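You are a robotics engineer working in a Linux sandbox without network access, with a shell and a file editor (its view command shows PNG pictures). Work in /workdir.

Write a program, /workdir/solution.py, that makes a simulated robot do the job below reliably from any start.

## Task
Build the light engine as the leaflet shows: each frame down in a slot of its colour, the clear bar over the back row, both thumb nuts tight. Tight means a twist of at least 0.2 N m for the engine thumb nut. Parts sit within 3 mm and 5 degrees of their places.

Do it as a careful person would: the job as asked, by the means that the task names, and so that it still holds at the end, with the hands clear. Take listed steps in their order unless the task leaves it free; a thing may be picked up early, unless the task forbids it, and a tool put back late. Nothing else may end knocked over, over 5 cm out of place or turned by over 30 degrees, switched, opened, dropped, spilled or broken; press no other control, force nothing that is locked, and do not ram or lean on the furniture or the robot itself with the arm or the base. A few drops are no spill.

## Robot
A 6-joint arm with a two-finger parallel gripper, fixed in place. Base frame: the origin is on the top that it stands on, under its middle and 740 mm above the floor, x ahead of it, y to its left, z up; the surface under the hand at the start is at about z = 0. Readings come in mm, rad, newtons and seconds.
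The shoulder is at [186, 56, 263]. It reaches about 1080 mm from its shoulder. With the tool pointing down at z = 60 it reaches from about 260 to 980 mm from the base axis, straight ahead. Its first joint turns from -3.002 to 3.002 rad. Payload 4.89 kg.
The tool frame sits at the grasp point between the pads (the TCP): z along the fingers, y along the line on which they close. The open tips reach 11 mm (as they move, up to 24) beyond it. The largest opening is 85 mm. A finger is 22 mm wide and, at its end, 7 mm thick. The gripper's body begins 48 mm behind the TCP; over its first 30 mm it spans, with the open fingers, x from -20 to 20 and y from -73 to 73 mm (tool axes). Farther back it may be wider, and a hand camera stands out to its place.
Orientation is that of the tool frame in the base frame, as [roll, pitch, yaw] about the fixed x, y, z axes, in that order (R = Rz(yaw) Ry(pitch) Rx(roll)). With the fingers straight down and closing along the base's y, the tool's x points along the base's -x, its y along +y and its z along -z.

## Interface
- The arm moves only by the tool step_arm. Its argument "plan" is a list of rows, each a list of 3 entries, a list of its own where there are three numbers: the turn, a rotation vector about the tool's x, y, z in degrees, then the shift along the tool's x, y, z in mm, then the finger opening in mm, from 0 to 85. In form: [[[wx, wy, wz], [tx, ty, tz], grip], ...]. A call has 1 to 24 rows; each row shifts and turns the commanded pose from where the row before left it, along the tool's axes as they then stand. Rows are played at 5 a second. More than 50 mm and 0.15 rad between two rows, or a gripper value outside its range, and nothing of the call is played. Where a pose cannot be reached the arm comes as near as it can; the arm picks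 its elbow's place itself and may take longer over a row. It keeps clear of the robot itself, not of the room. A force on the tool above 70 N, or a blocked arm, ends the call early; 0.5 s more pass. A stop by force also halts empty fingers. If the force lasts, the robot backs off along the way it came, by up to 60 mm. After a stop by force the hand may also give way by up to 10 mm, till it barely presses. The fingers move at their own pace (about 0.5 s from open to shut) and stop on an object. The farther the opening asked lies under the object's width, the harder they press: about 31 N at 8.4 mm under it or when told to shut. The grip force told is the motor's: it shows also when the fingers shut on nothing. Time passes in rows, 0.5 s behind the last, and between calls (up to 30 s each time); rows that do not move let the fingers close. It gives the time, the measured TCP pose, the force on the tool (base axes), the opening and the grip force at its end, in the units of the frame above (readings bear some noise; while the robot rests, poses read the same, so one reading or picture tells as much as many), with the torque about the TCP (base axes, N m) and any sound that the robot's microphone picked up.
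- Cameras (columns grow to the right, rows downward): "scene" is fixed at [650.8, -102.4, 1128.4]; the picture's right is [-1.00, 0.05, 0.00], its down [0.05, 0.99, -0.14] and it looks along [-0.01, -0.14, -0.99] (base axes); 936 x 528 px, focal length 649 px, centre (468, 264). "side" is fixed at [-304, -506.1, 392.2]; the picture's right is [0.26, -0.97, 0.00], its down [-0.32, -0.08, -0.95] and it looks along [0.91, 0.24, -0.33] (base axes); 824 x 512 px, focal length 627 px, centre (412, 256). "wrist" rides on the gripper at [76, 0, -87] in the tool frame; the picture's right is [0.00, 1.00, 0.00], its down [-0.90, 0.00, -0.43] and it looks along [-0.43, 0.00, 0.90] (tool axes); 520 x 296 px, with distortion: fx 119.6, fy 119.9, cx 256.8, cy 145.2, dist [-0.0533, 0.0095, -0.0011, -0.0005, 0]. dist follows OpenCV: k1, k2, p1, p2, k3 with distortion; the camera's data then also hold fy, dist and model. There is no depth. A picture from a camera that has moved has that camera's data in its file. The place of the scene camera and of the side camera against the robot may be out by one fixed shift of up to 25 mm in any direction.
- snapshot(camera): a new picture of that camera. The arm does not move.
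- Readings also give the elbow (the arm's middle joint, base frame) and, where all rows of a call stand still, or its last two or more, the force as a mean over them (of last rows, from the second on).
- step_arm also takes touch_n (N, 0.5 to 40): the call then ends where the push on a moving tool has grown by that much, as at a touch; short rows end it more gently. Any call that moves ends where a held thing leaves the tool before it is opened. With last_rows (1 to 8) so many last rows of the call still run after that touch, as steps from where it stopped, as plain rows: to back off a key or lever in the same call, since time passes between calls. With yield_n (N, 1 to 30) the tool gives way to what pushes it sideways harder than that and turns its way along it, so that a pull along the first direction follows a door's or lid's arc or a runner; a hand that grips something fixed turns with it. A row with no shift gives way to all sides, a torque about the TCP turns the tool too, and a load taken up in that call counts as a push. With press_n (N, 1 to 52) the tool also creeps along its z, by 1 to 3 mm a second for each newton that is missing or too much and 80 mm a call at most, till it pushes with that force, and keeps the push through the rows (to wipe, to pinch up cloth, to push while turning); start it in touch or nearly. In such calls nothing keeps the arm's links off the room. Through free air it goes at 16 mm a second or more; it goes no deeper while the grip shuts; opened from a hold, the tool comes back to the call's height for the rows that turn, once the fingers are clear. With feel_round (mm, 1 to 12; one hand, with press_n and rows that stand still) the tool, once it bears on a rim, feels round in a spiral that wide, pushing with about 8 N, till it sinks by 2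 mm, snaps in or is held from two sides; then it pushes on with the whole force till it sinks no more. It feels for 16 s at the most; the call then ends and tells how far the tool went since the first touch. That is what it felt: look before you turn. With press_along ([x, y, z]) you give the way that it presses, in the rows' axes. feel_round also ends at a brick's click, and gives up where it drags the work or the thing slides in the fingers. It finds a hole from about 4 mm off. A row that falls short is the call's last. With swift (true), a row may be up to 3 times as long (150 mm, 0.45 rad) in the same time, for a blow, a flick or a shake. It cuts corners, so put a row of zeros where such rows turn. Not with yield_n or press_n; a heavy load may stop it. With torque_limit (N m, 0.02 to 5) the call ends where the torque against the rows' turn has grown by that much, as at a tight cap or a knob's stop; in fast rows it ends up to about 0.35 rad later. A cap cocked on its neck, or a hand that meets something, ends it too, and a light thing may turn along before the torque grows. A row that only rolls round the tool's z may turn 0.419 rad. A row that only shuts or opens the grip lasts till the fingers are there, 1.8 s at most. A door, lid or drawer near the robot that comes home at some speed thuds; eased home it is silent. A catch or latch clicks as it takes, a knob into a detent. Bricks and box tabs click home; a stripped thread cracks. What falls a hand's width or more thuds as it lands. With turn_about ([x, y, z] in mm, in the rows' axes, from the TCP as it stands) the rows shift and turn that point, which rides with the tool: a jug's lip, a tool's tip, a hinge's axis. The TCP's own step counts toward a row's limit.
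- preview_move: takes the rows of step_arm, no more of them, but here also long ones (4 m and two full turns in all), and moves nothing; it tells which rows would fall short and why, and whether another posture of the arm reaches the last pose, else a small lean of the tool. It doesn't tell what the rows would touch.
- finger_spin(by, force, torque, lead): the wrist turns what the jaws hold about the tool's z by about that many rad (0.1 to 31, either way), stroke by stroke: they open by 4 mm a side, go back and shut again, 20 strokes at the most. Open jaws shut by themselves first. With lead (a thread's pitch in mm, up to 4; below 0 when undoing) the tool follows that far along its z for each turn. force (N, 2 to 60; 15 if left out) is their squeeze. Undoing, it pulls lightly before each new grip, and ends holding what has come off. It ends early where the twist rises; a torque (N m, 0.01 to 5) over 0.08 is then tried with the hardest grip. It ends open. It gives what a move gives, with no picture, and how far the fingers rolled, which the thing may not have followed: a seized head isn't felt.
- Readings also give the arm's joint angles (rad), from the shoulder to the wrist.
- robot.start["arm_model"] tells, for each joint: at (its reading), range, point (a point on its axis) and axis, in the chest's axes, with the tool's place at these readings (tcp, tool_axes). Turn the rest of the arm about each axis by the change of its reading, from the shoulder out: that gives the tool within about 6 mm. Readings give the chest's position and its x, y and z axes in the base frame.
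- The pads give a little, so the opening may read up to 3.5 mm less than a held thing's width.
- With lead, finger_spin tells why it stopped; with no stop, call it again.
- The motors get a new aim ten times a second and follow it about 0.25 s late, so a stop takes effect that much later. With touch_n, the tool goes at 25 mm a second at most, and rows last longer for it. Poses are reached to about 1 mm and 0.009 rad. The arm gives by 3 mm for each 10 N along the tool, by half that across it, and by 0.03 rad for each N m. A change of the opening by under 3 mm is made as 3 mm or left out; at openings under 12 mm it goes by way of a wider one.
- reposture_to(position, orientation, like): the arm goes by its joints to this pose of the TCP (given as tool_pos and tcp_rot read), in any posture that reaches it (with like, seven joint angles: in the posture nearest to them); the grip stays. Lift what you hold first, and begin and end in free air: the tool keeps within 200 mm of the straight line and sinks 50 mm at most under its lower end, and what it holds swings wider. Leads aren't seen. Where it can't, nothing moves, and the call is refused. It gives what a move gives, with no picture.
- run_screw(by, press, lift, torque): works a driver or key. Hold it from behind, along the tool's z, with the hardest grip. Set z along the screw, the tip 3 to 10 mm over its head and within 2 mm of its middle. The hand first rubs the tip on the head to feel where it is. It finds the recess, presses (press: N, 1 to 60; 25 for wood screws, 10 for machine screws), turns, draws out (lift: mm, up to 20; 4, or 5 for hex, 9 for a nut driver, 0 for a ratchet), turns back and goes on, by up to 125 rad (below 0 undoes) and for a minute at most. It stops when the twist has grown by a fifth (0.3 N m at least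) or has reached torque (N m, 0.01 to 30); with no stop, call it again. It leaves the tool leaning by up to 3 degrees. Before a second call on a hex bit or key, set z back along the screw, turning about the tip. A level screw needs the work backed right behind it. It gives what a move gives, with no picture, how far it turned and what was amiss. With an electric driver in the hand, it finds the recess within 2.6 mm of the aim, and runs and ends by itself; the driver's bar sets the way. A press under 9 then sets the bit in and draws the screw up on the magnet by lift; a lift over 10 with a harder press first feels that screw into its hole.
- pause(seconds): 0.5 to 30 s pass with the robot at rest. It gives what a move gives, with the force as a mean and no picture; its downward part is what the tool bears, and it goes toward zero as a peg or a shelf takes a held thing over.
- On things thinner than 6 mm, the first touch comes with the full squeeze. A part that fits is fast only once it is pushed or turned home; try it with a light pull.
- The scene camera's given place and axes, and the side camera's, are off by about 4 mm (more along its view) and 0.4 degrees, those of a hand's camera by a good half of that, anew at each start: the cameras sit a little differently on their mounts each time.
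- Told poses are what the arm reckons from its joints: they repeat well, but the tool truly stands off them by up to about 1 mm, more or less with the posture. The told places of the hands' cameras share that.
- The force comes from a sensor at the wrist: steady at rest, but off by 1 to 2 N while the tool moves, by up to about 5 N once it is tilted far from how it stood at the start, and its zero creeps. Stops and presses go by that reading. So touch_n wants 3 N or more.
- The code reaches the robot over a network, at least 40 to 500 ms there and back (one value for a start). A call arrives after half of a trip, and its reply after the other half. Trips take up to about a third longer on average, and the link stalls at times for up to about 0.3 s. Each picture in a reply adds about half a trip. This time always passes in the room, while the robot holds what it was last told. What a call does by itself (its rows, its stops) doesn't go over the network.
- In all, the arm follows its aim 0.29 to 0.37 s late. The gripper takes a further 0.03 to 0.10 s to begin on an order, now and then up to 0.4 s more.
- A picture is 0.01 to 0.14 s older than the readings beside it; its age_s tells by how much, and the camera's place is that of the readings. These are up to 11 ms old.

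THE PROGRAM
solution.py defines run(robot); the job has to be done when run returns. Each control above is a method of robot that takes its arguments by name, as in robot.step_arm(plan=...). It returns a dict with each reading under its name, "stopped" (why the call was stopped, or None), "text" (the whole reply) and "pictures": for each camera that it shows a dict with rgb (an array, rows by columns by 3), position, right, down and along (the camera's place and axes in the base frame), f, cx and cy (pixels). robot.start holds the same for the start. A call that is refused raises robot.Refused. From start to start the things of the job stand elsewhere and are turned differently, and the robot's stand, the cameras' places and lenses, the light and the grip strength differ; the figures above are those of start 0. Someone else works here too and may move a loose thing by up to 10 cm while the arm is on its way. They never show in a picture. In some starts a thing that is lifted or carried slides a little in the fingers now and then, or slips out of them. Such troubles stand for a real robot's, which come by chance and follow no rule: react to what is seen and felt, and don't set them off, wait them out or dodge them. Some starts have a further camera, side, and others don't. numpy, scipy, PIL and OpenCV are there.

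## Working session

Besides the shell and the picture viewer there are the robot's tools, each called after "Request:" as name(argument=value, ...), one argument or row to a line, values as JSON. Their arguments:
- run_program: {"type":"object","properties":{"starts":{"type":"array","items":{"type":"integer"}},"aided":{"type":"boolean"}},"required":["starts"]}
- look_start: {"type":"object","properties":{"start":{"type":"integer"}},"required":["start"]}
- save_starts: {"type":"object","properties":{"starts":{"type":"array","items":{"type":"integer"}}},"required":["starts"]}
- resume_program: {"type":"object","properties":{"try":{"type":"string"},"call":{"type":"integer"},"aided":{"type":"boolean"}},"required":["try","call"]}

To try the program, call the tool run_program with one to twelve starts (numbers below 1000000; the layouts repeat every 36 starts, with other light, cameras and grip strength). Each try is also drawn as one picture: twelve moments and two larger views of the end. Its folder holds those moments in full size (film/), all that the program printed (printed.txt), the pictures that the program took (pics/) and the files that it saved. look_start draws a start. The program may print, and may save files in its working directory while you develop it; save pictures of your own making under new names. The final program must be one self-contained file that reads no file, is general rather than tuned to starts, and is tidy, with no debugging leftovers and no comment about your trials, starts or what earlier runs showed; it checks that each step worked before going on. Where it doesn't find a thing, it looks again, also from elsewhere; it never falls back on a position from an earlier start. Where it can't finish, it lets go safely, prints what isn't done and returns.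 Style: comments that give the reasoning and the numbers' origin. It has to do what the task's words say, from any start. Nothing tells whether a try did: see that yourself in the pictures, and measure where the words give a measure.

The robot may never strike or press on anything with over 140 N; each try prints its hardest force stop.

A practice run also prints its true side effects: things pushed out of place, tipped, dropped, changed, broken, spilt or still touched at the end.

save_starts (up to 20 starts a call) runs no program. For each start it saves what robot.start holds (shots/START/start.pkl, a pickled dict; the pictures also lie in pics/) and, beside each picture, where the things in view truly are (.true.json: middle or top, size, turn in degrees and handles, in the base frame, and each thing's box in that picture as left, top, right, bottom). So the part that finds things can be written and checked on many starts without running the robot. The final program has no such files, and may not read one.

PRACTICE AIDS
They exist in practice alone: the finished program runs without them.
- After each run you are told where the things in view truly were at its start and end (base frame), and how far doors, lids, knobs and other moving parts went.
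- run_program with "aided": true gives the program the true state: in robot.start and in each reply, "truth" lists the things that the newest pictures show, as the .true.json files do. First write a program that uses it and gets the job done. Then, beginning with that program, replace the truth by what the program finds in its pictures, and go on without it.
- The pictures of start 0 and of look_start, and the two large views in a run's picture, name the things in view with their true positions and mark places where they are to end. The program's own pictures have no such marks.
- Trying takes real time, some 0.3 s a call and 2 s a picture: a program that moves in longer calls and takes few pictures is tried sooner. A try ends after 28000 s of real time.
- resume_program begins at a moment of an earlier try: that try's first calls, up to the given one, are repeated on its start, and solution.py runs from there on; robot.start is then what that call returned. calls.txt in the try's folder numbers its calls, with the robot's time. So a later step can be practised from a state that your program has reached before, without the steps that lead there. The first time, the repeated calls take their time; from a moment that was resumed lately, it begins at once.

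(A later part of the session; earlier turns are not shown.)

```bash
cd /workdir && cat src/models.py src/arm.py
```

```text
from vision import *

# ---------------------------------------------------------------------------------------------
# Shapes. Sizes are in mm, measured in the hand camera's pictures, by touch and by the jaws.
# A paint that ends in "." looks alike from all sides.
# ---------------------------------------------------------------------------------------------

DECK, GUIDE_TOP, POST_TOP, STUD_TOP, POST_X, BACK_ROW = 12.0, 33.0, 52.5, 71.0, 164.0, 76.0

# The slots in the leaflet's order: colour, x, y, and the turn of the frame's width. The engine's
# x points to the right and its y to the back, as seen from the side of its name plate.
SLOTS = [('red', -86, 0, 90), ('green', -52, 34, 0), ('blue', -18, 0, 90),
         ('brown', -128, 76, 45), ('brown', -128, 0, -45), ('brown', 24, 0, 45),
         ('yellow', 24, 76, 45), ('purple', -52, 76, 45),
         ('orange', -128, 38, 0), ('orange', -90, 76, 90),
         ('teal', 60, 76, 90), ('pink', 86, 76, 90), ('white', 112, 76, 90), ('white', 138, 76, 90)]
PANELS = ('red', 'green', 'blue')    # these frames carry a ribbon on top
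POCKETS = [flat(0, y, 6) for y in range(-108, 109, 36)]
ALONG_Y = rot([-np.pi / 2, 0, 0])


def channels(inner, outer, lip, gap, wall, top):
    """Two upright U-shaped guides that face each other along x."""
    z, solids = (DECK, top), []
    for s in (-1, 1):
        solids.append(box('guide.', (s * inner, s * outer), (-wall, wall), z))
        solids += [box('guide.', (s * lip, s * inner), (t * gap, t * wall), z) for t in (-1, 1)]
    return solids


def engine_shape():
    solids = [box('plate', (-178, 178), (-100, 102), (0, 4)), box('deck', (-174, 174), (-30, 100), (4, DECK)),
              box('deck', (-88, -16), (-96, -30), (4, DECK)), box('label.', (28, 138), (-77.5, -47), (0, 4.2))]
    for colour, x, y, turn in SLOTS:
        mark = [box(colour + '.', (-13.8, 13.8), (-6.1, 6.1), (7, DECK + 0.1))]
        solids += placed(flat(x, y, 0, turn), channels(19, 21.3, 14.6, 3.7, 6.1, GUIDE_TOP) + mark)
    solids += placed(flat(113, 0), channels(21, 23.3, 16.7, 6.7, 9, 30))
    solids += placed(flat(-52, 0), channels(15.8, 18.4, 7.7, 15.8, 18.4, 20))
    solids += placed(flat(-52, -36), channels(27, 29.6, 23.3, 3.5, 6.2, GUIDE_TOP))
    for x in (-POST_X, POST_X):
        solids += [disc('guide.', x, BACK_ROW, (DECK, POST_TOP), 15), disc('stud', x, BACK_ROW, (POST_TOP, STUD_TOP), 5)]
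    return solids


def rack_shape():
    solids = [box('rack', (-26, 26), (-126.5, 126.5), (0, 6))]
    solids += [box('wall', (s * 19.7, s * 22.2), (-126.5, 126.5), (6, 19)) for s in (-1, 1)]
    ends = [-126.5] + [P[1, 3] + s * 4.2 for P in POCKETS for s in (-1, 1)] + [126.5]
    return solids + [box('block', (-19.7, 19.7), ends[k:k + 2], (6, 18)) for k in range(0, 16, 2)]


def frame_shape(colour):
    solids = [box(colour, (-18, 18), (-3, 3), z) for z in ((1.3, 4.2), (30.3, 40))] + [box(colour, (-17, 17), (-2, 2), (0, 1.3))]
    solids += [box(colour, (s * 14, s * 18), (-3, 3), (4.2, 30.3)) for s in (-1, 1)]
    solids.append(box('pane.', (-14, 14), (-1, 1), (4.2, 30.3)))
    if colour in PANELS:
        solids.append(box('ribbon', (-9.5, 9.5), (-1, 1), (40, 50)))
    return solids


def lens_shape():
    rings = [((7.4, 25), 31.7), ((-7, 7.4), 36.5), ((-20, -7), 40.9), ((-31, -20), 39)]
    barrel = [disc('black.', 0, 0, y, diameter) for y, diameter in rings]
    foot = box('black.', (-5, 5), (-26, -13), (0, 6))
    return [box('flange', (-26, 26), (25, 31), (0, 48)), foot] + placed(pose((0, 0, 24), ALONG_Y), barrel)


def fan_shape():
    label = placed(pose((0, 0, 20), ALONG_Y), [disc('label.', 0, 0, (-6.1, 0), 14)])
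    return [box('black', (-20, 20), (-6, 6), (0, 40))] + label


def prism_shape():
    return [box('base', (-15, 15), (-15, 15), (1.5, 6)), box('base', (-14, 14), (-14, 14), (0, 1.5)),
            box('glass', (-14.3, 14.3), (-14.3, 14.3), (6, 33)), box('cap', (-14.6, 14.6), (-14.6, 14.6), (33, 34.4))]


def bar_shape():
    holes = [disc('hole.', x, 0, (0, 3.1), 6) for x in (-POST_X, POST_X)]
    return [box('clear', (-178, 178), (-19.4, 19.4), (0, 3)), box('handle', (-34.5, 34.5), (-7.5, 7.5), (3, 21))] + holes


def nut_shape():
    return [disc('brass', 0, 0, (9.5, 20), 25.6), disc('brass', 0, 0, (0, 9.5), 13), disc('hole.', 0, 0, (-0.1, 20.1), 5.4)]


def leaflet_shape(thick=4.0):
    """A board 306 mm high that leans back at 60 degrees from its foot, which runs along x."""
    return placed(pose(R=rot([np.radians(60), 0, 0])), [box('paper', (-212.5, 212.5), (0, 306), (-thick, 0))])


def stand_shape():
    """The robot's plate with the drum under it, in the base frame."""
    return [box('stand', (-118, 158), (-215, 125), (60, 102)), disc('stand', 10, 0, (0, 60), 280)]


MAST = disc('stand', -82, -173, (100, 1300), 60)    # rises from the plate


def tip(opening):
    """How far the finger tips reach beyond the TCP: they swing on links 57 mm long."""
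    return -32.7 + np.sqrt(57 ** 2 - (opening / 2 - 6) ** 2)


def strut(a, b, thick, wide):
    """A link of the gripper between two points (y, z) of the tool frame."""
    (y, z), (dy, dz) = np.add(a, b) / 2, np.subtract(b, a)
    return Solid('hand', pose((0, y, z), rot([np.arctan2(dz, dy), 0, 0])), (wide, np.hypot(dy, dz) + thick, thick))


def hand_shape(opening, shut=None):
    """The hand in the tool frame, the two pads first; with shut, the pads fill their way to that opening."""
    shut = opening if shut is None else shut
    y, z = opening / 2, tip(opening)
    solids = [box('hand', (-11, 11), (s * shut / 2, s * (y + 7.5)), (z - 38, tip(shut))) for s in (-1, 1)]
    for s in (-1, 1):
        knuckle, heel = (s * (y + 6.7), z - 44.3), (s * (y + 24.6), z - 50.8)
        solids += [strut((s * (y + 6), z - 19), (s * (y + 14), z - 42), 10, 15), strut(knuckle, heel, 12, 27),
                   strut((s * 12.7, -77), knuckle, 12, 39), strut((s * (58 + y / 7), -62 - y * 0.55), heel, 15, 27)]
    return solids + [box('hand', (-31, 31), (-42, 42), (-145, -63)), box('hand', (30, 97), (-18, 18), (-120, -83)),
                     box('hand', (-64, -30), (-25, 25), (-125, -82))]


# ---------------------------------------------------------------------------------------------
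# Kinds of part, and the ways in which the jaws can hold them.
# ---------------------------------------------------------------------------------------------

def turned(axis, count, about=(0, 0, 0)):
    return [pose(about, rot(np.multiply(axis, 2 * np.pi * k / count))) @ inv(pose(about)) for k in range(count)]


def rectangle(x, z):
    """Points 1 mm apart, so that their count is an area."""
    return np.array([(a, b) for a in np.arange(x[0] + 0.5, x[1]) for b in np.arange(z[0] + 0.5, z[1])])


class Pinch:
    """Two parallel faces of a part. T puts its y along the closing line, midway between them; the pads
    may bear on the points `bear` (x, z) and stay off `spare`. `area` (mm2) makes a sure hold, and
    `cost` ranks the pinches of one part."""

    def __init__(self, T, width, bear, area, cost=0.0, spare=None):
        self.T, self.width, self.bear, self.area, self.cost, self.spare = T, width, bear, area, cost, spare


class Kind:
    """`turns` leave the part looking the same; `entry` is how deep it goes into its seat."""

    def __init__(self, name, solids, turns, entry, pinches):
        self.name, self.solids, self.turns, self.entry, self.pinches = name, solids, turns, entry, pinches
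        self.hull = np.concatenate([outline(s) for s in solids])
        self.centre, self.size = (self.hull.min(0) + self.hull.max(0)) / 2, np.ptp(self.hull, axis=0)
        self.radius = np.linalg.norm(self.hull - self.centre, axis=1).max()
        self.facets = ConvexHull(self.hull).equations

    def lying(self, R, x, y):
        """The pose in which the part, turned by R, rests on the table with its middle over (x, y)."""
        middle = R @ self.centre
        return pose((x - middle[0], y - middle[1], -(self.hull @ R[2]).min()), R)

    def tipped(self, T):
        """T turned about the part's middle until that facet of its hull is level which lies under the middle."""
        normals, heights = self.facets[:, :3], -self.facets @ np.r_[self.centre, 1]
        down = normals[np.argmax(normals @ -T[2, :3] / heights)]
        return self.turned_up(T, -down)

    def turned_up(self, T, axis):
        """T turned about the part's middle, by as little as it takes to make one of its directions point up."""
        return T @ pose(self.centre, Rotation.align_vectors(T[2, :3], axis)[0].as_matrix()) @ pose(-self.centre)

    def is_steady(self, R):
        """Turned by R, it takes a lean of 15 degrees or more to tip it over."""
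        x, y, z = np.abs(R) @ self.size
        return min(x, y) > 0.27 * z

    def apart(self, A, B):
        """How far its points lie from each other in two poses (mm), turns that don't show aside."""
        return min(np.linalg.norm(apply(A @ S, self.hull) - apply(B, self.hull), axis=1).max() for S in self.turns)


ACROSS, UPRIGHT = rot_z(90), rot([np.pi / 2, 0, 0])
HALF_TURN = turned((0, 0, 1), 2)
# The six faces that a part can lie on, upright first and upside down last.
RESTS = [np.eye(3)] + [rot(np.multiply(axis, np.pi / 2)) for axis in ((1, 0, 0), (-1, 0, 0), (0, 1, 0), (0, -1, 0), (2, 0, 0))]


def frame_kind(colour):
    # Held by its edges, a frame shows its face to the hand camera. Held by its faces, the pads bear
    # on the rails, behind which the pane lies 2 mm deep.
    face = rectangle((-18, 18), (0, 40))
    rails = face[(np.abs(face[:, 0]) > 14) | (np.abs(face[:, 1] - 17) > 13)]
    ribbon = rectangle((-11, 11), (-1, 1)) if colour in PANELS else None
    return Kind(colour, frame_shape(colour), HALF_TURN, GUIDE_TOP - DECK,
                [Pinch(pose(R=ACROSS), 36, rectangle((-3, 3), (0, 40)), 72), Pinch(pose(), 6, rails, 190, 0.5),
                 Pinch(pose((0, 0, 20), UPRIGHT), 40, rectangle((-18, 18), (-3, 3)), 72, 0.6, ribbon)])


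def lens_kind():
    flange = rectangle((-26, 26), (0, 48))
    barrel = np.hypot(flange[:, 0], flange[:, 1] - 24) < 22
    rim = rectangle((-3, 3), (-24, 24))
    return Kind('lens', lens_shape(), [pose()], GUIDE_TOP - DECK,
                [Pinch(pose((0, 0, 24), ACROSS), 40, rectangle((-20, 7), (-7, 3)), 220),
                 Pinch(pose((0, 28, 0)), 6, flange[~barrel], 140, 1.0, flange[barrel]),
                 Pinch(pose((0, 28, 24), ACROSS), 52, rim, 90, 1.5),
                 Pinch(pose((0, 0, 22), rot([0, np.pi / 2, 0]) @ ACROSS), 44, rectangle((-22, -10), (-5, 5)), 120, 0.5)])


def fan_kind():
    return Kind('fan', fan_shape(), turned((0, 1, 0), 4, (0, 0, 20)), 30 - DECK,
                [Pinch(pose(R=ACROSS), 40, rectangle((-6, 6), (0, 40)), 140),
                 Pinch(pose(), 12, rectangle((-20, 20), (0, 40)), 250, 0.3),
                 Pinch(pose((0, 0, 20), UPRIGHT), 40, rectangle((-20, 20), (-6, 6)), 140, 0.3)])


def prism_kind():
    return Kind('prism', prism_shape(), turned((0, 0, 1), 4), 20 - DECK,
                [Pinch(pose(), 30, rectangle((-15, 15), (0, 34)), 260),
                 Pinch(pose((0, 0, 17), UPRIGHT), 34, rectangle((-15, 15), (-15, 15)), 260, 0.5)])


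def bar_kind():
    # It is carried by its handle; by the faces of its plate only when it has fallen onto its edge.
    return Kind('bar', bar_shape(), HALF_TURN, STUD_TOP - POST_TOP,
                [Pinch(pose(), 14, rectangle((-35, 35), (5, 22)), 330),
                 Pinch(pose((0, 0, 1.5), UPRIGHT), 3, rectangle((-178, 178), (-19, 19)), 170, 1.0, rectangle((-36, 36), (-9, 9)))])


def nut_kind():
    # It slips 8 mm over the stud's plain end before the thread takes it.
    return Kind('nut', nut_shape(), turned((0, 0, 1), 24), 8.0, [Pinch(pose(), 25, rectangle((-4, 4), (8, 20)), 85)])
from vision import *


# ---------------------------------------------------------------------------------------------
# The arm.
# ---------------------------------------------------------------------------------------------

def tool_pose(reply):
    return pose(reply['tool_pos'], Rotation.from_euler('xyz', reply['tcp_rot']).as_matrix())


def hand(p, yaw, tilt=0.0):
    """Tool pose at p, fingers down, camera towards yaw; a positive tilt swings the fingers towards the camera."""
    return pose(p, rot_z(yaw) @ np.diag([1.0, -1.0, -1.0]) @ rot([0, np.radians(tilt), 0]))


class Kinematics:
    """The arm's geometry, from the robot's own model: it swings about z, three parallel joints move it
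    in an upright plane, and two more lean and roll the tool."""

    def __init__(self, start):
        model = start['arm_model']
        keep = [0, 1, 3, 4, 5, 6]    # the third of the seven readings belongs to no joint
        point, axis = np.array(model['point'])[keep], np.array(model['axis'])[keep]
        self.range = np.array(model['range'])[keep]
        self.base = point[0] + np.round(start['chest position'])
        self.upper, self.fore = (np.linalg.norm(np.cross(point[k + 1] - point[k], axis[1])) for k in (1, 2))
        self.beside = (point[4] - point[0]) @ axis[1]
        self.ahead = (point[4] - point[5]) @ axis[4]
        self.hand = (model['tcp'] - point[4]) @ axis[5]

    def to_wrist(self, T):
        """A tool pose as the swing, the wrist's place (out, up) in the arm's plane, and the tool's pitch, lean and roll."""
        x, z = T[:3, 0], T[:3, 2]
        w = T[:3, 3] - self.hand * z - self.base
        far = max(np.hypot(w[0], w[1]), self.beside + 1)
        swing = np.arctan2(w[1], w[0]) - np.arcsin(self.beside / far)
        x, z = (rot([0, 0, -swing]) @ np.c_[x, z]).T
        pitch = np.arctan2(-z[0], -z[2])
        home = np.array([-np.cos(pitch), 0, np.sin(pitch)])
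        roll = np.arctan2(np.cross(home, x) @ z, home @ x)
        return np.array([swing, np.sqrt(far ** 2 - self.beside ** 2), w[2], pitch, -np.arcsin(z[1]), roll])

    def from_wrist(self, w):
        swing, out, up, pitch, lean, roll = w
        S = rot([0, 0, swing])
        R = S @ rot([0, pitch, 0]) @ rot([-lean, 0, 0]) @ np.diag([-1.0, 1.0, -1.0]) @ rot([0, 0, roll])
        return pose(self.base + S @ [out, self.beside, up] + self.hand * R[:, 2], R)

    def joints(self, T):
        """The joint angles for a tool pose, with the elbow up."""
        swing, out, up, pitch, lean, roll = self.to_wrist(T)
        out, up = out - self.ahead * np.cos(pitch), up + self.ahead * np.sin(pitch)
        bend = np.arccos(np.clip((out ** 2 + up ** 2 - self.upper ** 2 - self.fore ** 2) / (2 * self.upper * self.fore), -1, 1))
        lift = np.arctan2(out, up) - np.arctan2(self.fore * np.sin(bend), self.upper + self.fore * np.cos(bend))
        return np.array([swing, lift, bend, lift + bend - pitch, lean + np.pi / 2, roll])

    def links(self, T):
        """The arm as rods (end, end, radius) when the tool is at T, the first three being its shoulder.
        The radii are read from pictures of it."""
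        swing, lift, bend = self.joints(T)[:3]
        _, out, up = self.to_wrist(T)[:3]
        elbow = self.upper * np.array([np.sin(lift), 0, np.cos(lift)])
        wrist = elbow + self.fore * np.array([np.sin(lift + bend), 0, np.cos(lift + bend)])
        centre, y = np.array([out, self.beside, up]), np.array([0, 1.0, 0])
        knee, z = wrist + self.beside * y, rot([0, 0, -swing]) @ T[:3, 2]
        rods = [(0 * y, (0, 0, -160), 66), (0 * y, 160 * y, 64), (138 * y, 0.3 * elbow + 138 * y, 52),
                (0.3 * elbow + 138 * y, elbow + 138 * y, 47), (elbow + 160 * y, elbow, 62), (elbow + 7 * y, wrist + 7 * y, 45),
                (wrist - 15 * y, knee, 43), (knee + 0.2 * (knee - centre), centre, 43), (centre - 20 * z, centre + 100 * z, 43)]
        turn = pose(self.base, rot([0, 0, swing]))
        return [(apply(turn, a), apply(turn, b), r) for a, b, r in rods]

    def reaches(self, T, spare=0.1):
        """The elbow is neither stretched nor folded flat, and every joint has some range to spare."""
        q = self.joints(T)
        return bool(0.25 < q[2] < 2.74 and np.all(q > self.range[:, 0] + spare) and np.all(q < self.range[:, 1] - spare))

    def way(self, A, B, step=45.0, turn=0.14):
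        """Poses from A to B that lie within a row's limits (50 mm, 0.15 rad) of each other. Going evenly in the
        wrist's coordinates leads round the robot's base, and never rolls the wrist through its stop."""
        a, b = self.to_wrist(A), self.to_wrist(B)
        n = 1
        while True:
            poses = [self.from_wrist(a + (b - a) * k / n) for k in range(n + 1)]
            steps = np.array([offset(P, Q) for P, Q in zip(poses, poses[1:])]).reshape(n, 2, 3)
            need = (np.linalg.norm(steps, axis=2) / [step, turn]).max()
            if need <= 1:
                return poses[1:]
            n = max(n + 1, int(n * need))


class Slip(Exception):
    """The part in the hand is no longer held as it was."""


class Arm:
    """Moves to poses in the base frame, and keeps watch on what the fingers hold."""

    def __init__(self, robot):
        self.robot, self.kin = robot, Kinematics(robot.start)
        self.opening = 85.0    # as ordered
        self.load = None       # the width read when a part was gripped
        self.read(robot.start)

    def read(self, reply):
        """Takes in a reply. A rigid part that stays put keeps the opening to well within 2.5 mm."""
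        self.T, self.width, stopped = tool_pose(reply), reply['width'], reply.get('stopped')
        if self.load is not None and (abs(self.width - self.load) > 2.5 or 'left the tool' in (stopped or '')):
            self.load = None
            raise Slip
        return stopped

    def rows(self, poses):
        steps = [offset(A, B) for A, B in zip([self.T] + poses, poses)]
        return [[np.degrees(d[3:]).tolist(), d[:3].tolist(), float(self.opening)] for d in steps]

    def play(self, poses, **options):
        """One call through the poses. Like the moves below it gives why it was stopped, or None."""
        return self.read(self.robot.step_arm(plan=self.rows(poses), **options))

    def go(self, goal, step=45.0, **options):
        """To a pose, in as many calls of 24 rows as it takes."""
        while True:
            poses = self.kin.way(self.T, goal, step)
            stopped = self.play(poses[:24], **options)
            if stopped or len(poses) <= 24:
                return stopped

    def shift(self, d, step=45.0, **options):
        """In a straight line, by d."""
        n = int(np.clip(np.ceil(np.linalg.norm(d) / step), 1, 24))
        return self.play([pose(np.multiply(d, k / n)) @ self.T for k in range(1, n + 1)], **options)

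    def creep(self, goal, step, touch):
        """Straight on to a pose's place, until the push on the tool has grown by `touch` newtons."""
        return self.shift(goal[:3, 3] - self.T[:3, 3], step, touch_n=touch)

    def is_at(self, T, within):
        """Within so many mm, and as many hundredths of a radian."""
        d = offset(self.T, T)
        return np.linalg.norm(d[:3]) < within and np.linalg.norm(d[3:]) < within / 100

    def allows(self, corners):
        """Whether the robot would go from here through these poses, as far as its own body and reach go."""
        ways = [self.kin.way(A, B) for A, B in zip([self.T] + corners, corners)]
        every = int(np.ceil(sum(map(len, ways)) / (24 - len(ways))))
        poses = [T for way in ways for T in way[::-every][::-1]]
        return 'would fall short' not in self.robot.preview_move(plan=self.rows(poses))

    def grip(self, opening):
        self.opening, self.load = opening, None
        self.play([self.T])
```

```bash
cd /workdir && cat src/sight.py; cat dev.py mk.py lg.sh f.sh
```

```text
from world import *

# ---------------------------------------------------------------------------------------------
# Finding things in pictures.
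# ---------------------------------------------------------------------------------------------

# Colours as they look once a picture is balanced so that the table has its own.
PAINT = {name: np.array(rgb, np.float32) for name, rgb in {
    'table': (150, 175, 152), 'plate': (140, 140, 146), 'deck': (98, 98, 101), 'label': (185, 185, 178),
    'guide': (28, 29, 28), 'stud': (120, 120, 120), 'red': (135, 55, 52), 'green': (62, 110, 68), 'blue': (52, 72, 122),
    'brown': (88, 73, 64), 'yellow': (215, 185, 78), 'purple': (120, 88, 160), 'orange': (205, 118, 66),
    'teal': (70, 148, 143), 'pink': (186, 128, 142), 'white': (187, 192, 181)}.items()}
TABLE = PAINT['table']
FRAME_COLOURS = tuple(sorted({colour for colour, *_ in SLOTS}))


def whole(view):
    return 0, 0, view.w, view.h


def ground(view, z=0.0):
    """Where the ray of each pixel meets the height z; far away for rays that don't point down."""
    x, y = view.rays(1)
    d = np.dstack([x, y, np.ones_like(x)]) @ view.T[:3, :3].T
    return view.T[:3, 3] + d * ((z - view.T[2, 3]) / np.minimum(d[..., 2:], -1e-3))


def off_colour(image, colour, dim, bright):
    """How far pixels are from a colour that may be lit more or less brightly."""
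    light = (image * colour).sum(-1) / np.maximum((colour * colour).sum(-1), 1.0)
    return np.linalg.norm(image - np.clip(light, dim, bright)[..., None] * colour, axis=-1)


def balance(view, world):
    """Evens out colour cast, exposure and uneven light, by the table's colour round each pixel, and
    adds the bare table that shows to what is known of its extent."""
    floor = ground(view)
    bare = world.near_engine(floor) & (view.valid > 0) & (render(view, world.bodies(), whole(view), 1)[0] == 0)
    soft = blur(view.rgb, 0.7)
    tone = np.median(soft[bare], axis=0)
    weight = (bare & (off_colour(soft, tone, 0.75, 1.3) < 8)).astype(np.float32)
    local = (smooth(soft * weight[..., None], 24) + 0.01 * tone) / (smooth(weight, 24)[..., None] + 0.01)
    view.rgb = view.rgb * TABLE / local
    world.widen_bench(floor[cv2.erode(weight, np.ones((9, 9), np.uint8)) > 0])
    view.bench = world.on_bench(floor)


def strange(view, bodies):
    """For each pixel, from 0 to 1: it shows something that is neither the table nor one of the bodies."""
    label, depth, faces, _ = render(view, bodies, whole(view), 1)
    image, weight = blur(view.rgb, 0.6), view.valid + 1e-3
    for _ in range(2):
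        sums = np.stack([np.bincount(label.ravel(), (image[..., c] * weight).ravel(), len(faces)) for c in range(3)], 1)
        colours = (sums / (np.bincount(label.ravel(), weight.ravel(), len(faces))[:, None] + 1e-6)).astype(np.float32)
        colours[0] = TABLE
        weight = view.valid / (1 + ((image - colours[label]) ** 2).sum(2) / 30 ** 2) + 1e-3
    # The table's hue is true to 2 levels and shadows take up to a quarter of its light; painted
    # and shiny things vary more.
    bare = cv2.erode((label == 0).astype(np.uint8), np.ones((3, 3), np.uint8)) > 0
    expected = blur(colours[label], 1.0)
    odd = np.where(bare, off_colour(image, expected, 0.72, 1.2) / 5 - 1, off_colour(image, expected, 0.65, 1.5) / 10 - 1.2)
    return np.clip(odd, 0, 1), label, depth


def likeness(view, paint):
    """For each pixel, from 0 to 1: its colour could be that paint's."""
    image = blur(view.rgb, 0.6)
    brass = np.clip((image[..., 0] - image[..., 2]) / (image[..., 0] + 20) * 6 - 1, 0, 1) * (image[..., 0] > 0.9 * image[..., 1])
    black = np.clip((95 - image.max(2)) / 20, 0, 1)
    if paint in FRAME_COLOURS:
        # Faces that the lamps don't reach are darker and lack a white sheen of some 30 levels.
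        off = np.minimum(off_colour(image, PAINT[paint], 0.6, 1.4), off_colour(image, PAINT[paint] - 30, 0.25, 1.3))
        return np.clip(2 - off / (5 + 0.035 * image.sum(2)), 0, 1)
    return {'brass': brass, 'black': black, 'flange': 1 - black}.get(paint, 1 - brass)


def telling(solids):
    """The solids whose look can be foretold, each with the name that likeness() knows its paint by."""
    named = [(s, s.paint.strip('.')) for s in solids]
    return [(s, name if name in FRAME_COLOURS + ('brass', 'black', 'flange') else 'grey')
            for s, name in named if name not in ('pane', 'label', 'hole', 'ribbon')]


class Evidence:
    """What a view shows beyond the known bodies. Unless the thing sought may lie anywhere, only the bare table counts."""

    def __init__(self, view, bodies, anywhere=False):
        self.view, self.known = view, {}
        self.odd, label, self.depth = strange(view, bodies)
        self.bare = cv2.erode((label == 0).astype(np.uint8), np.ones((3, 3), np.uint8)) > 0
        self.counts = view.valid * (view.bench | (label > 0) if anywhere else view.bench & self.bare)

    def marks(self, paint):
        """+1 where a thing of that paint shows, -1 where it surely isn't, 0 where nothing can be told."""
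        if paint not in self.known:
            like = likeness(self.view, paint)
            against = np.where(self.bare, 1 - self.odd * (1 + like) / 2, (1 - self.odd) * (1 - like))
            self.known[paint] = (self.odd * like - against) * self.counts
        return self.known[paint]

    def strike(self, T, solids):
        """A thing has been found here, so these pixels tell nothing more."""
        covered = (render(self.view, [(T, solids)], whole(self.view), 1)[0] > 0).astype(np.uint8)
        self.counts, self.known = self.counts * (1 - cv2.dilate(covered, np.ones((3, 3), np.uint8))), {}


class Silhouette:
    """Compares a shape's outline, paint by paint, with the evidence of one or more views."""

    def __init__(self, solids, evidence):
        solids, names = zip(*telling(solids))
        paints = sorted(set(names))
        shapes = [outline(s) for s in solids]
        self.points, self.ends = np.concatenate(shapes), np.cumsum([len(s) for s in shapes])[:-1]
        self.middles, self.codes = np.array([s.T[:3, 3] for s in solids]), [paints.index(n) + 1 for n in names]
        self.centre = (self.points.min(0) + self.points.max(0)) / 2
        self.views = [e.view for e in evidence]
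        self.marks = [np.array([np.max([e.marks(p) for p in paints], 0)] + [e.marks(p) for p in paints]) for e in evidence]

    def draw(self, T, margin):
        """For each view: which pixels the shape covers, and the marks there (outside it, those of any of its paints)."""
        for view, marks in zip(self.views, self.marks):
            uv = view.project(apply(T, self.points))
            x0, y0 = np.clip(uv.min(0) - margin, 0, (view.w - 1, view.h - 1)).astype(int)
            x1, y1 = np.clip(uv.max(0) + margin + 2, (x0 + 1, y0 + 1), (view.w, view.h)).astype(int)
            mask = np.zeros((y1 - y0, x1 - x0), np.uint8)
            shapes = np.split(np.round(8 * (uv - (x0, y0))).astype(np.int32), self.ends)
            for k in np.argsort(-np.linalg.norm(apply(T, self.middles) - view.T[:3, 3], axis=1)):
                cv2.fillConvexPoly(mask, cv2.convexHull(shapes[k]), self.codes[k], shift=3)
            yield mask > 0, np.choose(mask, marks[:, y0:y1, x0:x1])

    def gain(self, T):
        return sum(float(marks[inside].sum()) for inside, marks in self.draw(T, 0))

    def share(self, T):
        """From 0 to 1: the outline is filled, and nothing is left over round it."""
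        good = bad = 0.0
        for inside, marks in self.draw(T, 6):
            far, near = (cv2.dilate(inside.astype(np.uint8), np.ones((k, k), np.uint8)) for k in (11, 3))
            good += np.maximum(marks[inside], 0).sum()
            bad += (0.5 - np.minimum(marks[inside], 0.5)).sum() / 1.5 + np.maximum(marks[far > near], 0).sum()
        return good / (good + bad + 5)

    def climb(self, T, steps, rounds=3):
        """Moves T uphill by ever smaller steps: shifts (mm) along the base axes and turns (degrees) about them."""
        best, moves = self.gain(T), np.diag(steps)[np.flatnonzero(steps)]
        for _ in range(rounds):
            for _ in range(12):
                middle = apply(T, self.centre)
                tries = [pose(middle + d[:3], rot(np.radians(d[3:]))) @ pose(-middle) @ T for d in np.r_[moves, -moves]]
                gains = [self.gain(t) for t in tries]
                if max(gains) <= best:
                    break
                best, T = max(gains), tries[int(np.argmax(gains))]
            moves = moves / 2
        return T

    def patches(self, k=0):
        """The marked patches of a view: (pixel at the middle, count of pixels)."""
        _, _, stats, middles = cv2.connectedComponentsWithStats((self.marks[k][0] > 0.3).astype(np.uint8))
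        return [(m, s[cv2.CC_STAT_AREA]) for m, s in zip(middles[1:], stats[1:]) if s[cv2.CC_STAT_AREA] >= 20]

    def standing(self, pixel, yaws):
        """The upright pose on the table, near a pixel of the first view, whose outline fits best: (share, pose)."""
        middle = ray_point(self.views[0], pixel, self.centre[2])
        tries = sorted((pose(middle, rot_z(yaw)) @ pose(-self.centre) for yaw in yaws), key=self.gain)[-3:]
        step = max(4.0, np.ptp(self.points, axis=0).max() / 25)
        T = max((self.climb(T, (step, step, 0, 0, 0, 8)) for T in tries), key=self.gain)
        return self.share(T), T


def fit(views, others, solids, T, spread, pivot=None, softs=(1.5, 1, 0.5, 0, 0), margin=8):
    """Moves a body from T until its drawing matches the views. `spread` is how far it may be off (mm and
    degrees) along and about the axes of `pivot`. Gives the pose and the last Match of each view."""
    start = pose(T[:3, 3]) if pivot is None else pivot
    shape, P = placed(inv(start) @ T, solids), start
    firm = np.diag(1 / (np.maximum(spread, 1e-3) * ([1.0] * 3 + [np.pi / 180] * 3)) ** 2)
    for soften in softs:
        H, g, matches = firm.copy(), -firm @ offset(start, P), []
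        for view in views:
            window = view.window(P, shape, margin + 2 * soften)
            if min(window[2] - window[0], window[3] - window[1]) > 8:
                matches.append(Match(view, [(P, shape)] + others, window, 2 if soften > 1 else 3, soften))
                h, b = matches[-1].normal()
                H, g = H + h / 9, g + b / 9    # neighbouring pixels err alike, so about one in nine counts
        P = nudged(P, np.linalg.solve(H, g))
    return P @ inv(start) @ T, matches


def misfit(views, others, solids, poses, margin=4):
    """For each pose of a body, how much of the views is left unexplained, and on how many pixels it
    shows; all are judged on the same pixels. A pose of None leaves the body out."""
    results = np.zeros((len(poses), 2))
    for view in views:
        window = view.window(pose(), [s for T in poses if T is not None for s in placed(T, solids)], margin)
        if min(window[2] - window[0], window[3] - window[1]) > 8:
            for row, T in zip(results, poses):
                match = Match(view, [(pose(), []) if T is None else (T, solids)] + others, window, 2)
                row += match.loss, match.pixels_of(0)
    return results


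def presence(views, others, solids, T):
    """What a body explains in the views, for each of its pixels: 0.5 or more where it really is, and
    about 0 or less where it isn't."""
    (there, pixels), (gone, _) = misfit(views, others, solids, [T, None], 3)
    return (gone - there) / (pixels + 20)


def sample(view, X, image):
    uv = view.project(X).astype(np.float32)
    return cv2.remap(image, uv[..., 0], uv[..., 1], cv2.INTER_LINEAR)


def find_engine(view, around, reach, turns):
    """Correlates the engine's plan with the picture laid flat on the deck's height; gives (score, pose)."""
    step, half = 4.0, np.array([188, 112])
    X = np.dstack(np.meshgrid(*(np.arange(-h, h + 0.1, step / 3) for h in half), [0.0]))
    plan = np.tile(TABLE, X.shape[:2] + (1,))
    for s in sorted(engine_shape(), key=lambda s: s.T[2, 3] + s.half[2]):
        plan[np.all(np.abs(apply(inv(s.T), X)[..., :2]) < s.half[:2], axis=2)] = PAINT[s.paint.strip('.')]
    plan = blur(plan, 2)[::3, ::3]
    xs, ys = (np.arange(-h - reach, h + reach + 0.1, step) for h in half)
    X, image, found = np.dstack(np.meshgrid(xs, ys, [DECK])), blur(view.rgb, 1.0), []
    image[view.valid == 0] = image.mean((0, 1))
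    for turn in turns:
        T = around @ flat(0, 0, 0, turn)
        _, score, _, (i, j) = cv2.minMaxLoc(cv2.matchTemplate(sample(view, apply(T, X), image), plan, cv2.TM_CCOEFF_NORMED))
        found.append((score, T @ flat(xs[i] + half[0], ys[j] + half[1])))
    return max(found, key=lambda f: f[0])


def ray_point(view, pixel, z):
    x, y = (r[int(round(pixel[1])), int(round(pixel[0]))] for r in view.rays(1))
    d = view.T[:3, :3] @ (x, y, 1)
    return view.T[:3, 3] + d * (z - view.T[2, 3]) / min(d[2], -1e-3)


def spot(view, world, wanted, but=()):
    """Looks for things that stand upright on the bare table; the best match takes its patch, then the
    next best. Gives their poses. True matches share 0.7 or more of their outline with the marks."""
    evidence = Evidence(view, world.bodies(but))
    frames = [box('grey', (-18, 18), (P[1, 3] - 3, P[1, 3] + 3), (6, 46)) for P in POCKETS]    # a rack's load, of any colour
    found, tried, left = {}, {}, list(wanted)
    while left:
        offers = []
        for thing in {t.name: t for t in reversed(left)}.values():
            solids = thing.solids + (frames if thing.name == 'rack' else [])
            shape = Silhouette(solids, [evidence])
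            for pixel, count in shape.patches():
                key = (thing.name, count, *pixel)
                if key not in tried:
                    size = next(shape.draw(flat(*ray_point(view, pixel, 10)[:2]), 0))[0].sum()
                    if 0.3 * size < count < 25 * size:
                        tried[key] = shape.standing(pixel, range(0, {'nut': 1, 'lens': 360}.get(thing.name, 180), 15))
                if key in tried:
                    offers.append((*tried[key], thing, solids))
        share, T, thing, solids = max(offers, key=lambda offer: offer[0], default=(0, None, None, None))
        if share < 0.68:
            break
        found[thing] = T
        left.remove(thing)
        evidence.strike(T, solids)
    return found


def find_leaflet(view, world):
    """The leaflet stands on the table behind the engine; None if it doesn't show there."""
    shape = Silhouette(world.leaflet.solids, [Evidence(view, world.bodies([world.leaflet]))])
    tries = [world.engine.T @ flat(x, y, 0, yaw) for x in range(-200, 201, 50) for y in range(110, 300, 40) for yaw in (-15, 0, 15)]
    T = shape.climb(max(tries, key=shape.gain), (24, 24, 0, 0, 0, 6), 5)
    inside, marks = next(shape.draw(T, 0))
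    return T if (marks[inside] > 0).sum() > 0.6 * (marks[inside] != 0).sum() + 200 else None


def top_colour(matches, paint):
    """The mean colour that Matches found on their first body's top faces of one paint."""
    faces = [(m.area[k], m.colours[k]) for m in matches for k, face in enumerate(m.faces) if face == (0, paint, 2)]
    return sum((area * colour for area, colour in faces), np.zeros(3)) / (sum(area for area, _ in faces) + 1e-6)


def colour_miss(colour, name):
    """How far a colour is from a paint, for its brightness."""
    return off_colour(colour, PAINT[name], 0.55, 1.45) / (20 + np.linalg.norm(colour))


def label_side(view, T):
    """Along which way of the fan's y its label faces: -1 or 1, or 0 if the view shows neither hub well.
    The label reads about 130 and the bare hub about 15."""
    eye = apply(inv(T), view.T[:3, 3]) - (0, 0, 20)
    side = np.sign(eye[1])
    hub = apply(T, [[(x, 6 * side, 20 + z) for x in (-3, 0, 3)] for z in (-3, 0, 3)])
    if abs(eye[1]) < 0.3 * np.linalg.norm(eye) or sample(view, hub, view.valid).min() < 1:
        return 0
    return side if sample(view, hub, view.rgb).mean() > 60 else -side


def rod(a, b, radius):
    z = (b - a) / np.linalg.norm(b - a)
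    x = np.cross(z, np.eye(3)[np.argmin(np.abs(z))])
    x /= np.linalg.norm(x)
    size = (2 * radius, 2 * radius, np.linalg.norm(b - a) + 1.6 * radius)
    return Solid('arm.', pose((a + b) / 2, np.c_[x, np.cross(z, x), z]), size, True)


def leave_out(view, bodies, grow):
    """From now on the pixels that show these bodies don't count, nor `grow` pixels round them."""
    hidden = (render(view, bodies, whole(view), 1)[0] > 0).astype(np.uint8)
    view.valid = view.valid * (1 - cv2.dilate(hidden, cv2.getStructuringElement(cv2.MORPH_ELLIPSE, (2 * grow + 1,) * 2)))
# ---- development only: tracing and saved pictures ----
import pickle, time as _time, os as _os
np.set_printoptions(suppress=True, precision=1, linewidth=220)
_N = [0]
_LOG = open('log.txt', 'w')
def _say(*a):
    print(*a, file=_LOG, flush=True)
def _p(T):
    if T is None: return 'None'
    return '(%.1f %.1f %.1f y%.1f u%.1f)' % (*T[:3, 3], yaw_of(T), np.degrees(np.arccos(np.clip(T[2, 2], -1, 1))))
def _fmt(x):
    if isinstance(x, np.ndarray) and x.shape == (4, 4): return _p(x)
    if isinstance(x, np.ndarray) and x.size < 10: return str(x)
    if isinstance(x, Thing): return '<%s %s>' % (x.name, _p(x.T))
    if isinstance(x, Kind): return x.name
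    if isinstance(x, Move): return 'Move(w%.0f %s o%.0f -> %s o%.0f %s)' % (x.width, _p(x.pick.T), x.pick.opening, _p(x.place.T), x.place.opening, 'engine' if x.target[2, 3] > 11 and x.target[2, 2] > .99 else 'table')
    if isinstance(x, (list, tuple)): return '[' + ' '.join(_fmt(y) for y in x[:16]) + ']'
    if isinstance(x, dict): return '{' + ' '.join('%s:%s' % (_fmt(k), _fmt(v)) for k, v in x.items()) + '}'
    if isinstance(x, (float, np.floating)): return '%.2f' % x
    if isinstance(x, (bool, int, str, np.bool_, type(None))): return str(x)
    return type(x).__name__
_D = [0]
def _trace(owner, name):
    f = owner[name] if isinstance(owner, dict) else getattr(owner, name)
    def g(*a, **k):
        _say('  ' * _D[0] + '>', name, ' '.join(_fmt(x) for x in a if not isinstance(x, (Rig, World, Planner))))
        _D[0] += 1; t = _time.process_time()
        try: r = f(*a, **k)
        finally: _D[0] -= 1
        _say('  ' * _D[0] + '<', name, _fmt(r), '[%.1fs]' % (_time.process_time() - t))
        return r
    if isinstance(owner, dict): owner[name] = g
    else: setattr(owner, name, g)
class _Spy:
    def __init__(s, robot): s._r = robot; s.start = robot.start; s.Refused = robot.Refused; s.n = 0
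    def __getattr__(s, name):
        f = getattr(s._r, name)
        def g(**k):
            s.n += 1
            r = f(**k); s.last = r
            if name == 'preview_move':
                if 'would fall short' in r: _say('  ' * _D[0] + '#%d preview' % s.n, r['text'][:170].replace('\n', ' '))
                return r
            if name != 'snapshot':
                extra = ','.join('%s%s' % (a[:2], b) for a, b in k.items() if a not in ('plan', 'press_along'))
                _say('  ' * _D[0] + '#%d %s %s rows%d t%.0f' % (s.n, name[:4], extra or '', len(k.get('plan', [])), r['time']), _p(tool_pose(r)), 'F', np.array(r['ft_force']), 'w%.1f' % r['width'],
                     ('STOP ' + r['stopped'].replace('stopped in row', '').replace('the force on the tool changed', 'TOUCH')[:40]) if r['stopped'] else '', r.get('fingers rolled', ''), r.get('sound', '') or r.get('sounds', ''), r['text'][:260].replace('\n', ' ') if 'feel_round' in k else '')
            return r
        return g
def state_of(job):
    w = job.world
    return dict(engine=w.engine.T, leaflet=w.leaflet.T, racks=[r.T for r in w.racks], bench=w.bench, mount=job.mount, scene=job.scene,
                parts=[{**{k: v for k, v in p.__dict__.items() if k not in ('kind', 'solids', 'rack', 'seat')}, 'rack': w.racks.index(p.rack) if p.rack else None} for p in w.parts],
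                held=w.parts.index(job.held) if job.held else None, G=job.G, T=job.arm.T, width=job.arm.width, opening=job.arm.opening)
_view = Rig.view
def _view_saved(self, camera='wrist'):
    v = _view(self, camera); _N[0] += 1
    pickle.dump(dict(picture=dict(self.robot.last['pictures'][camera]), camera=camera, state=state_of(self), call=self.robot.n), open('view%03d.pkl' % _N[0], 'wb'))
    _say('  ' * _D[0] + '#%d VIEW %d %s' % (self.robot.n, _N[0], camera))
    return v
Rig.view = _view_saved
for _c in (Survey, Job):
    for _n, _f in list(vars(_c).items()):
        if callable(_f) and _n not in ('descend', 'retreat', '__init__', 'ways_on', 'sweep', 'unplaced', 'note', 'settle_rack', 'align', 'build'): _trace(_c, _n)
def _note(name, f, args):
    def g(*a, **k):
        r = f(*a, **k)
        if r is not None and not (isinstance(r, dict) and not r): _say('  ' * _D[0] + '=', name, *[_fmt(a[i]) for i in args], _fmt(r))
        return r
    return g
spot = _note('spot', spot, ()); presence = _note('presence', presence, (3,)); label_side = _note('label', label_side, ()); top_colour = _note('colour', top_colour, ())
Volume.peaks = _note('peaks', Volume.peaks, ())
_route = Planner.route
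def _route2(self, A, B, *a):
    r = _route(self, A, B, *a)
    if r is None: _say('  ' * _D[0] + '= NOROUTE', _p(A), _p(B))
    return r
Planner.route = _route2
_aim = Job.aim
def _aim2(self, move, *a):
    r = _aim(self, move, *a); target = move.target
    if r is None: return r
    _say('  ' * _D[0] + '= aim-nominal', (r - target @ self.G)[:3, 3], np.degrees(Rotation.from_matrix(r[:3, :3] @ (target @ self.G)[:3, :3].T).as_rotvec()))
    return r
Job.aim = _aim2
_sl = Survey.settle_leaflet
def _sl2(self, views):
    _sl(self, views); _say('= leaflet', _p(self.world.leaflet.T))
Survey.settle_leaflet = _sl2
_run = run
def run(robot):
    pickle.dump({k: v for k, v in robot.start.items() if k not in ('pictures', 'truth')}, open('start.pkl', 'wb'))
    _run(_Spy(robot))
import sys,re
files=['src/%s.py'%n for n in 'vision arm models world sight fallen plan eyes job'.split()]+sys.argv[1:]
out=[re.sub(r'^from (vision|arm|models|world|sight|fallen|plan|eyes|job) import \*\n','',open(f).read(),flags=re.M).strip('\n') for f in files]
open('solution.py','w').write('\n\n\n'.join(out)+'\n')
#!/bin/bash
# lg.sh RUN.START part-index [sed range]: the log of one part's install, short
d=runs/$(printf %03d ${1%.*})_start${1#*.}
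awk -v k="$2" '/^ *> install/{c++} c==k' $d/log.txt | grep -vE "> (refresh|aim|stands_fitted|choose|inspect|pick|place|lower)|< (refresh|aim)" | sed 's/^ *//; s/ step  rows/ r/; s/ t[0-9]* (/ (/; s/  */ /g; s/\[[0-9.]*s\]//' | cut -c1-${W:-170} | sed -n "${3:-p}"
#!/bin/bash
# f.sh RUN.START k [n]: very short log of one install
W=${W:-135} ./lg.sh $1 $2 | grep -vE "^#[0-9]+ (r|VIEW)|^. advance|^. search|^. after_slip|^< inspect True|^< examine True|^< lower True|^> examine|to15 rows|aim-nominal \[ ?-?[01]\.[0-9]? " | sed 's/ step / /; s/TOUCH by as much.*/T/; s/ rows[0-9]*//; s/\.[0-9]\([ )]\)/\1/g' | awk '!(/^< choose/ && p ~ /^= presence/){print} {p=$0}' | head -${3:-60}
```

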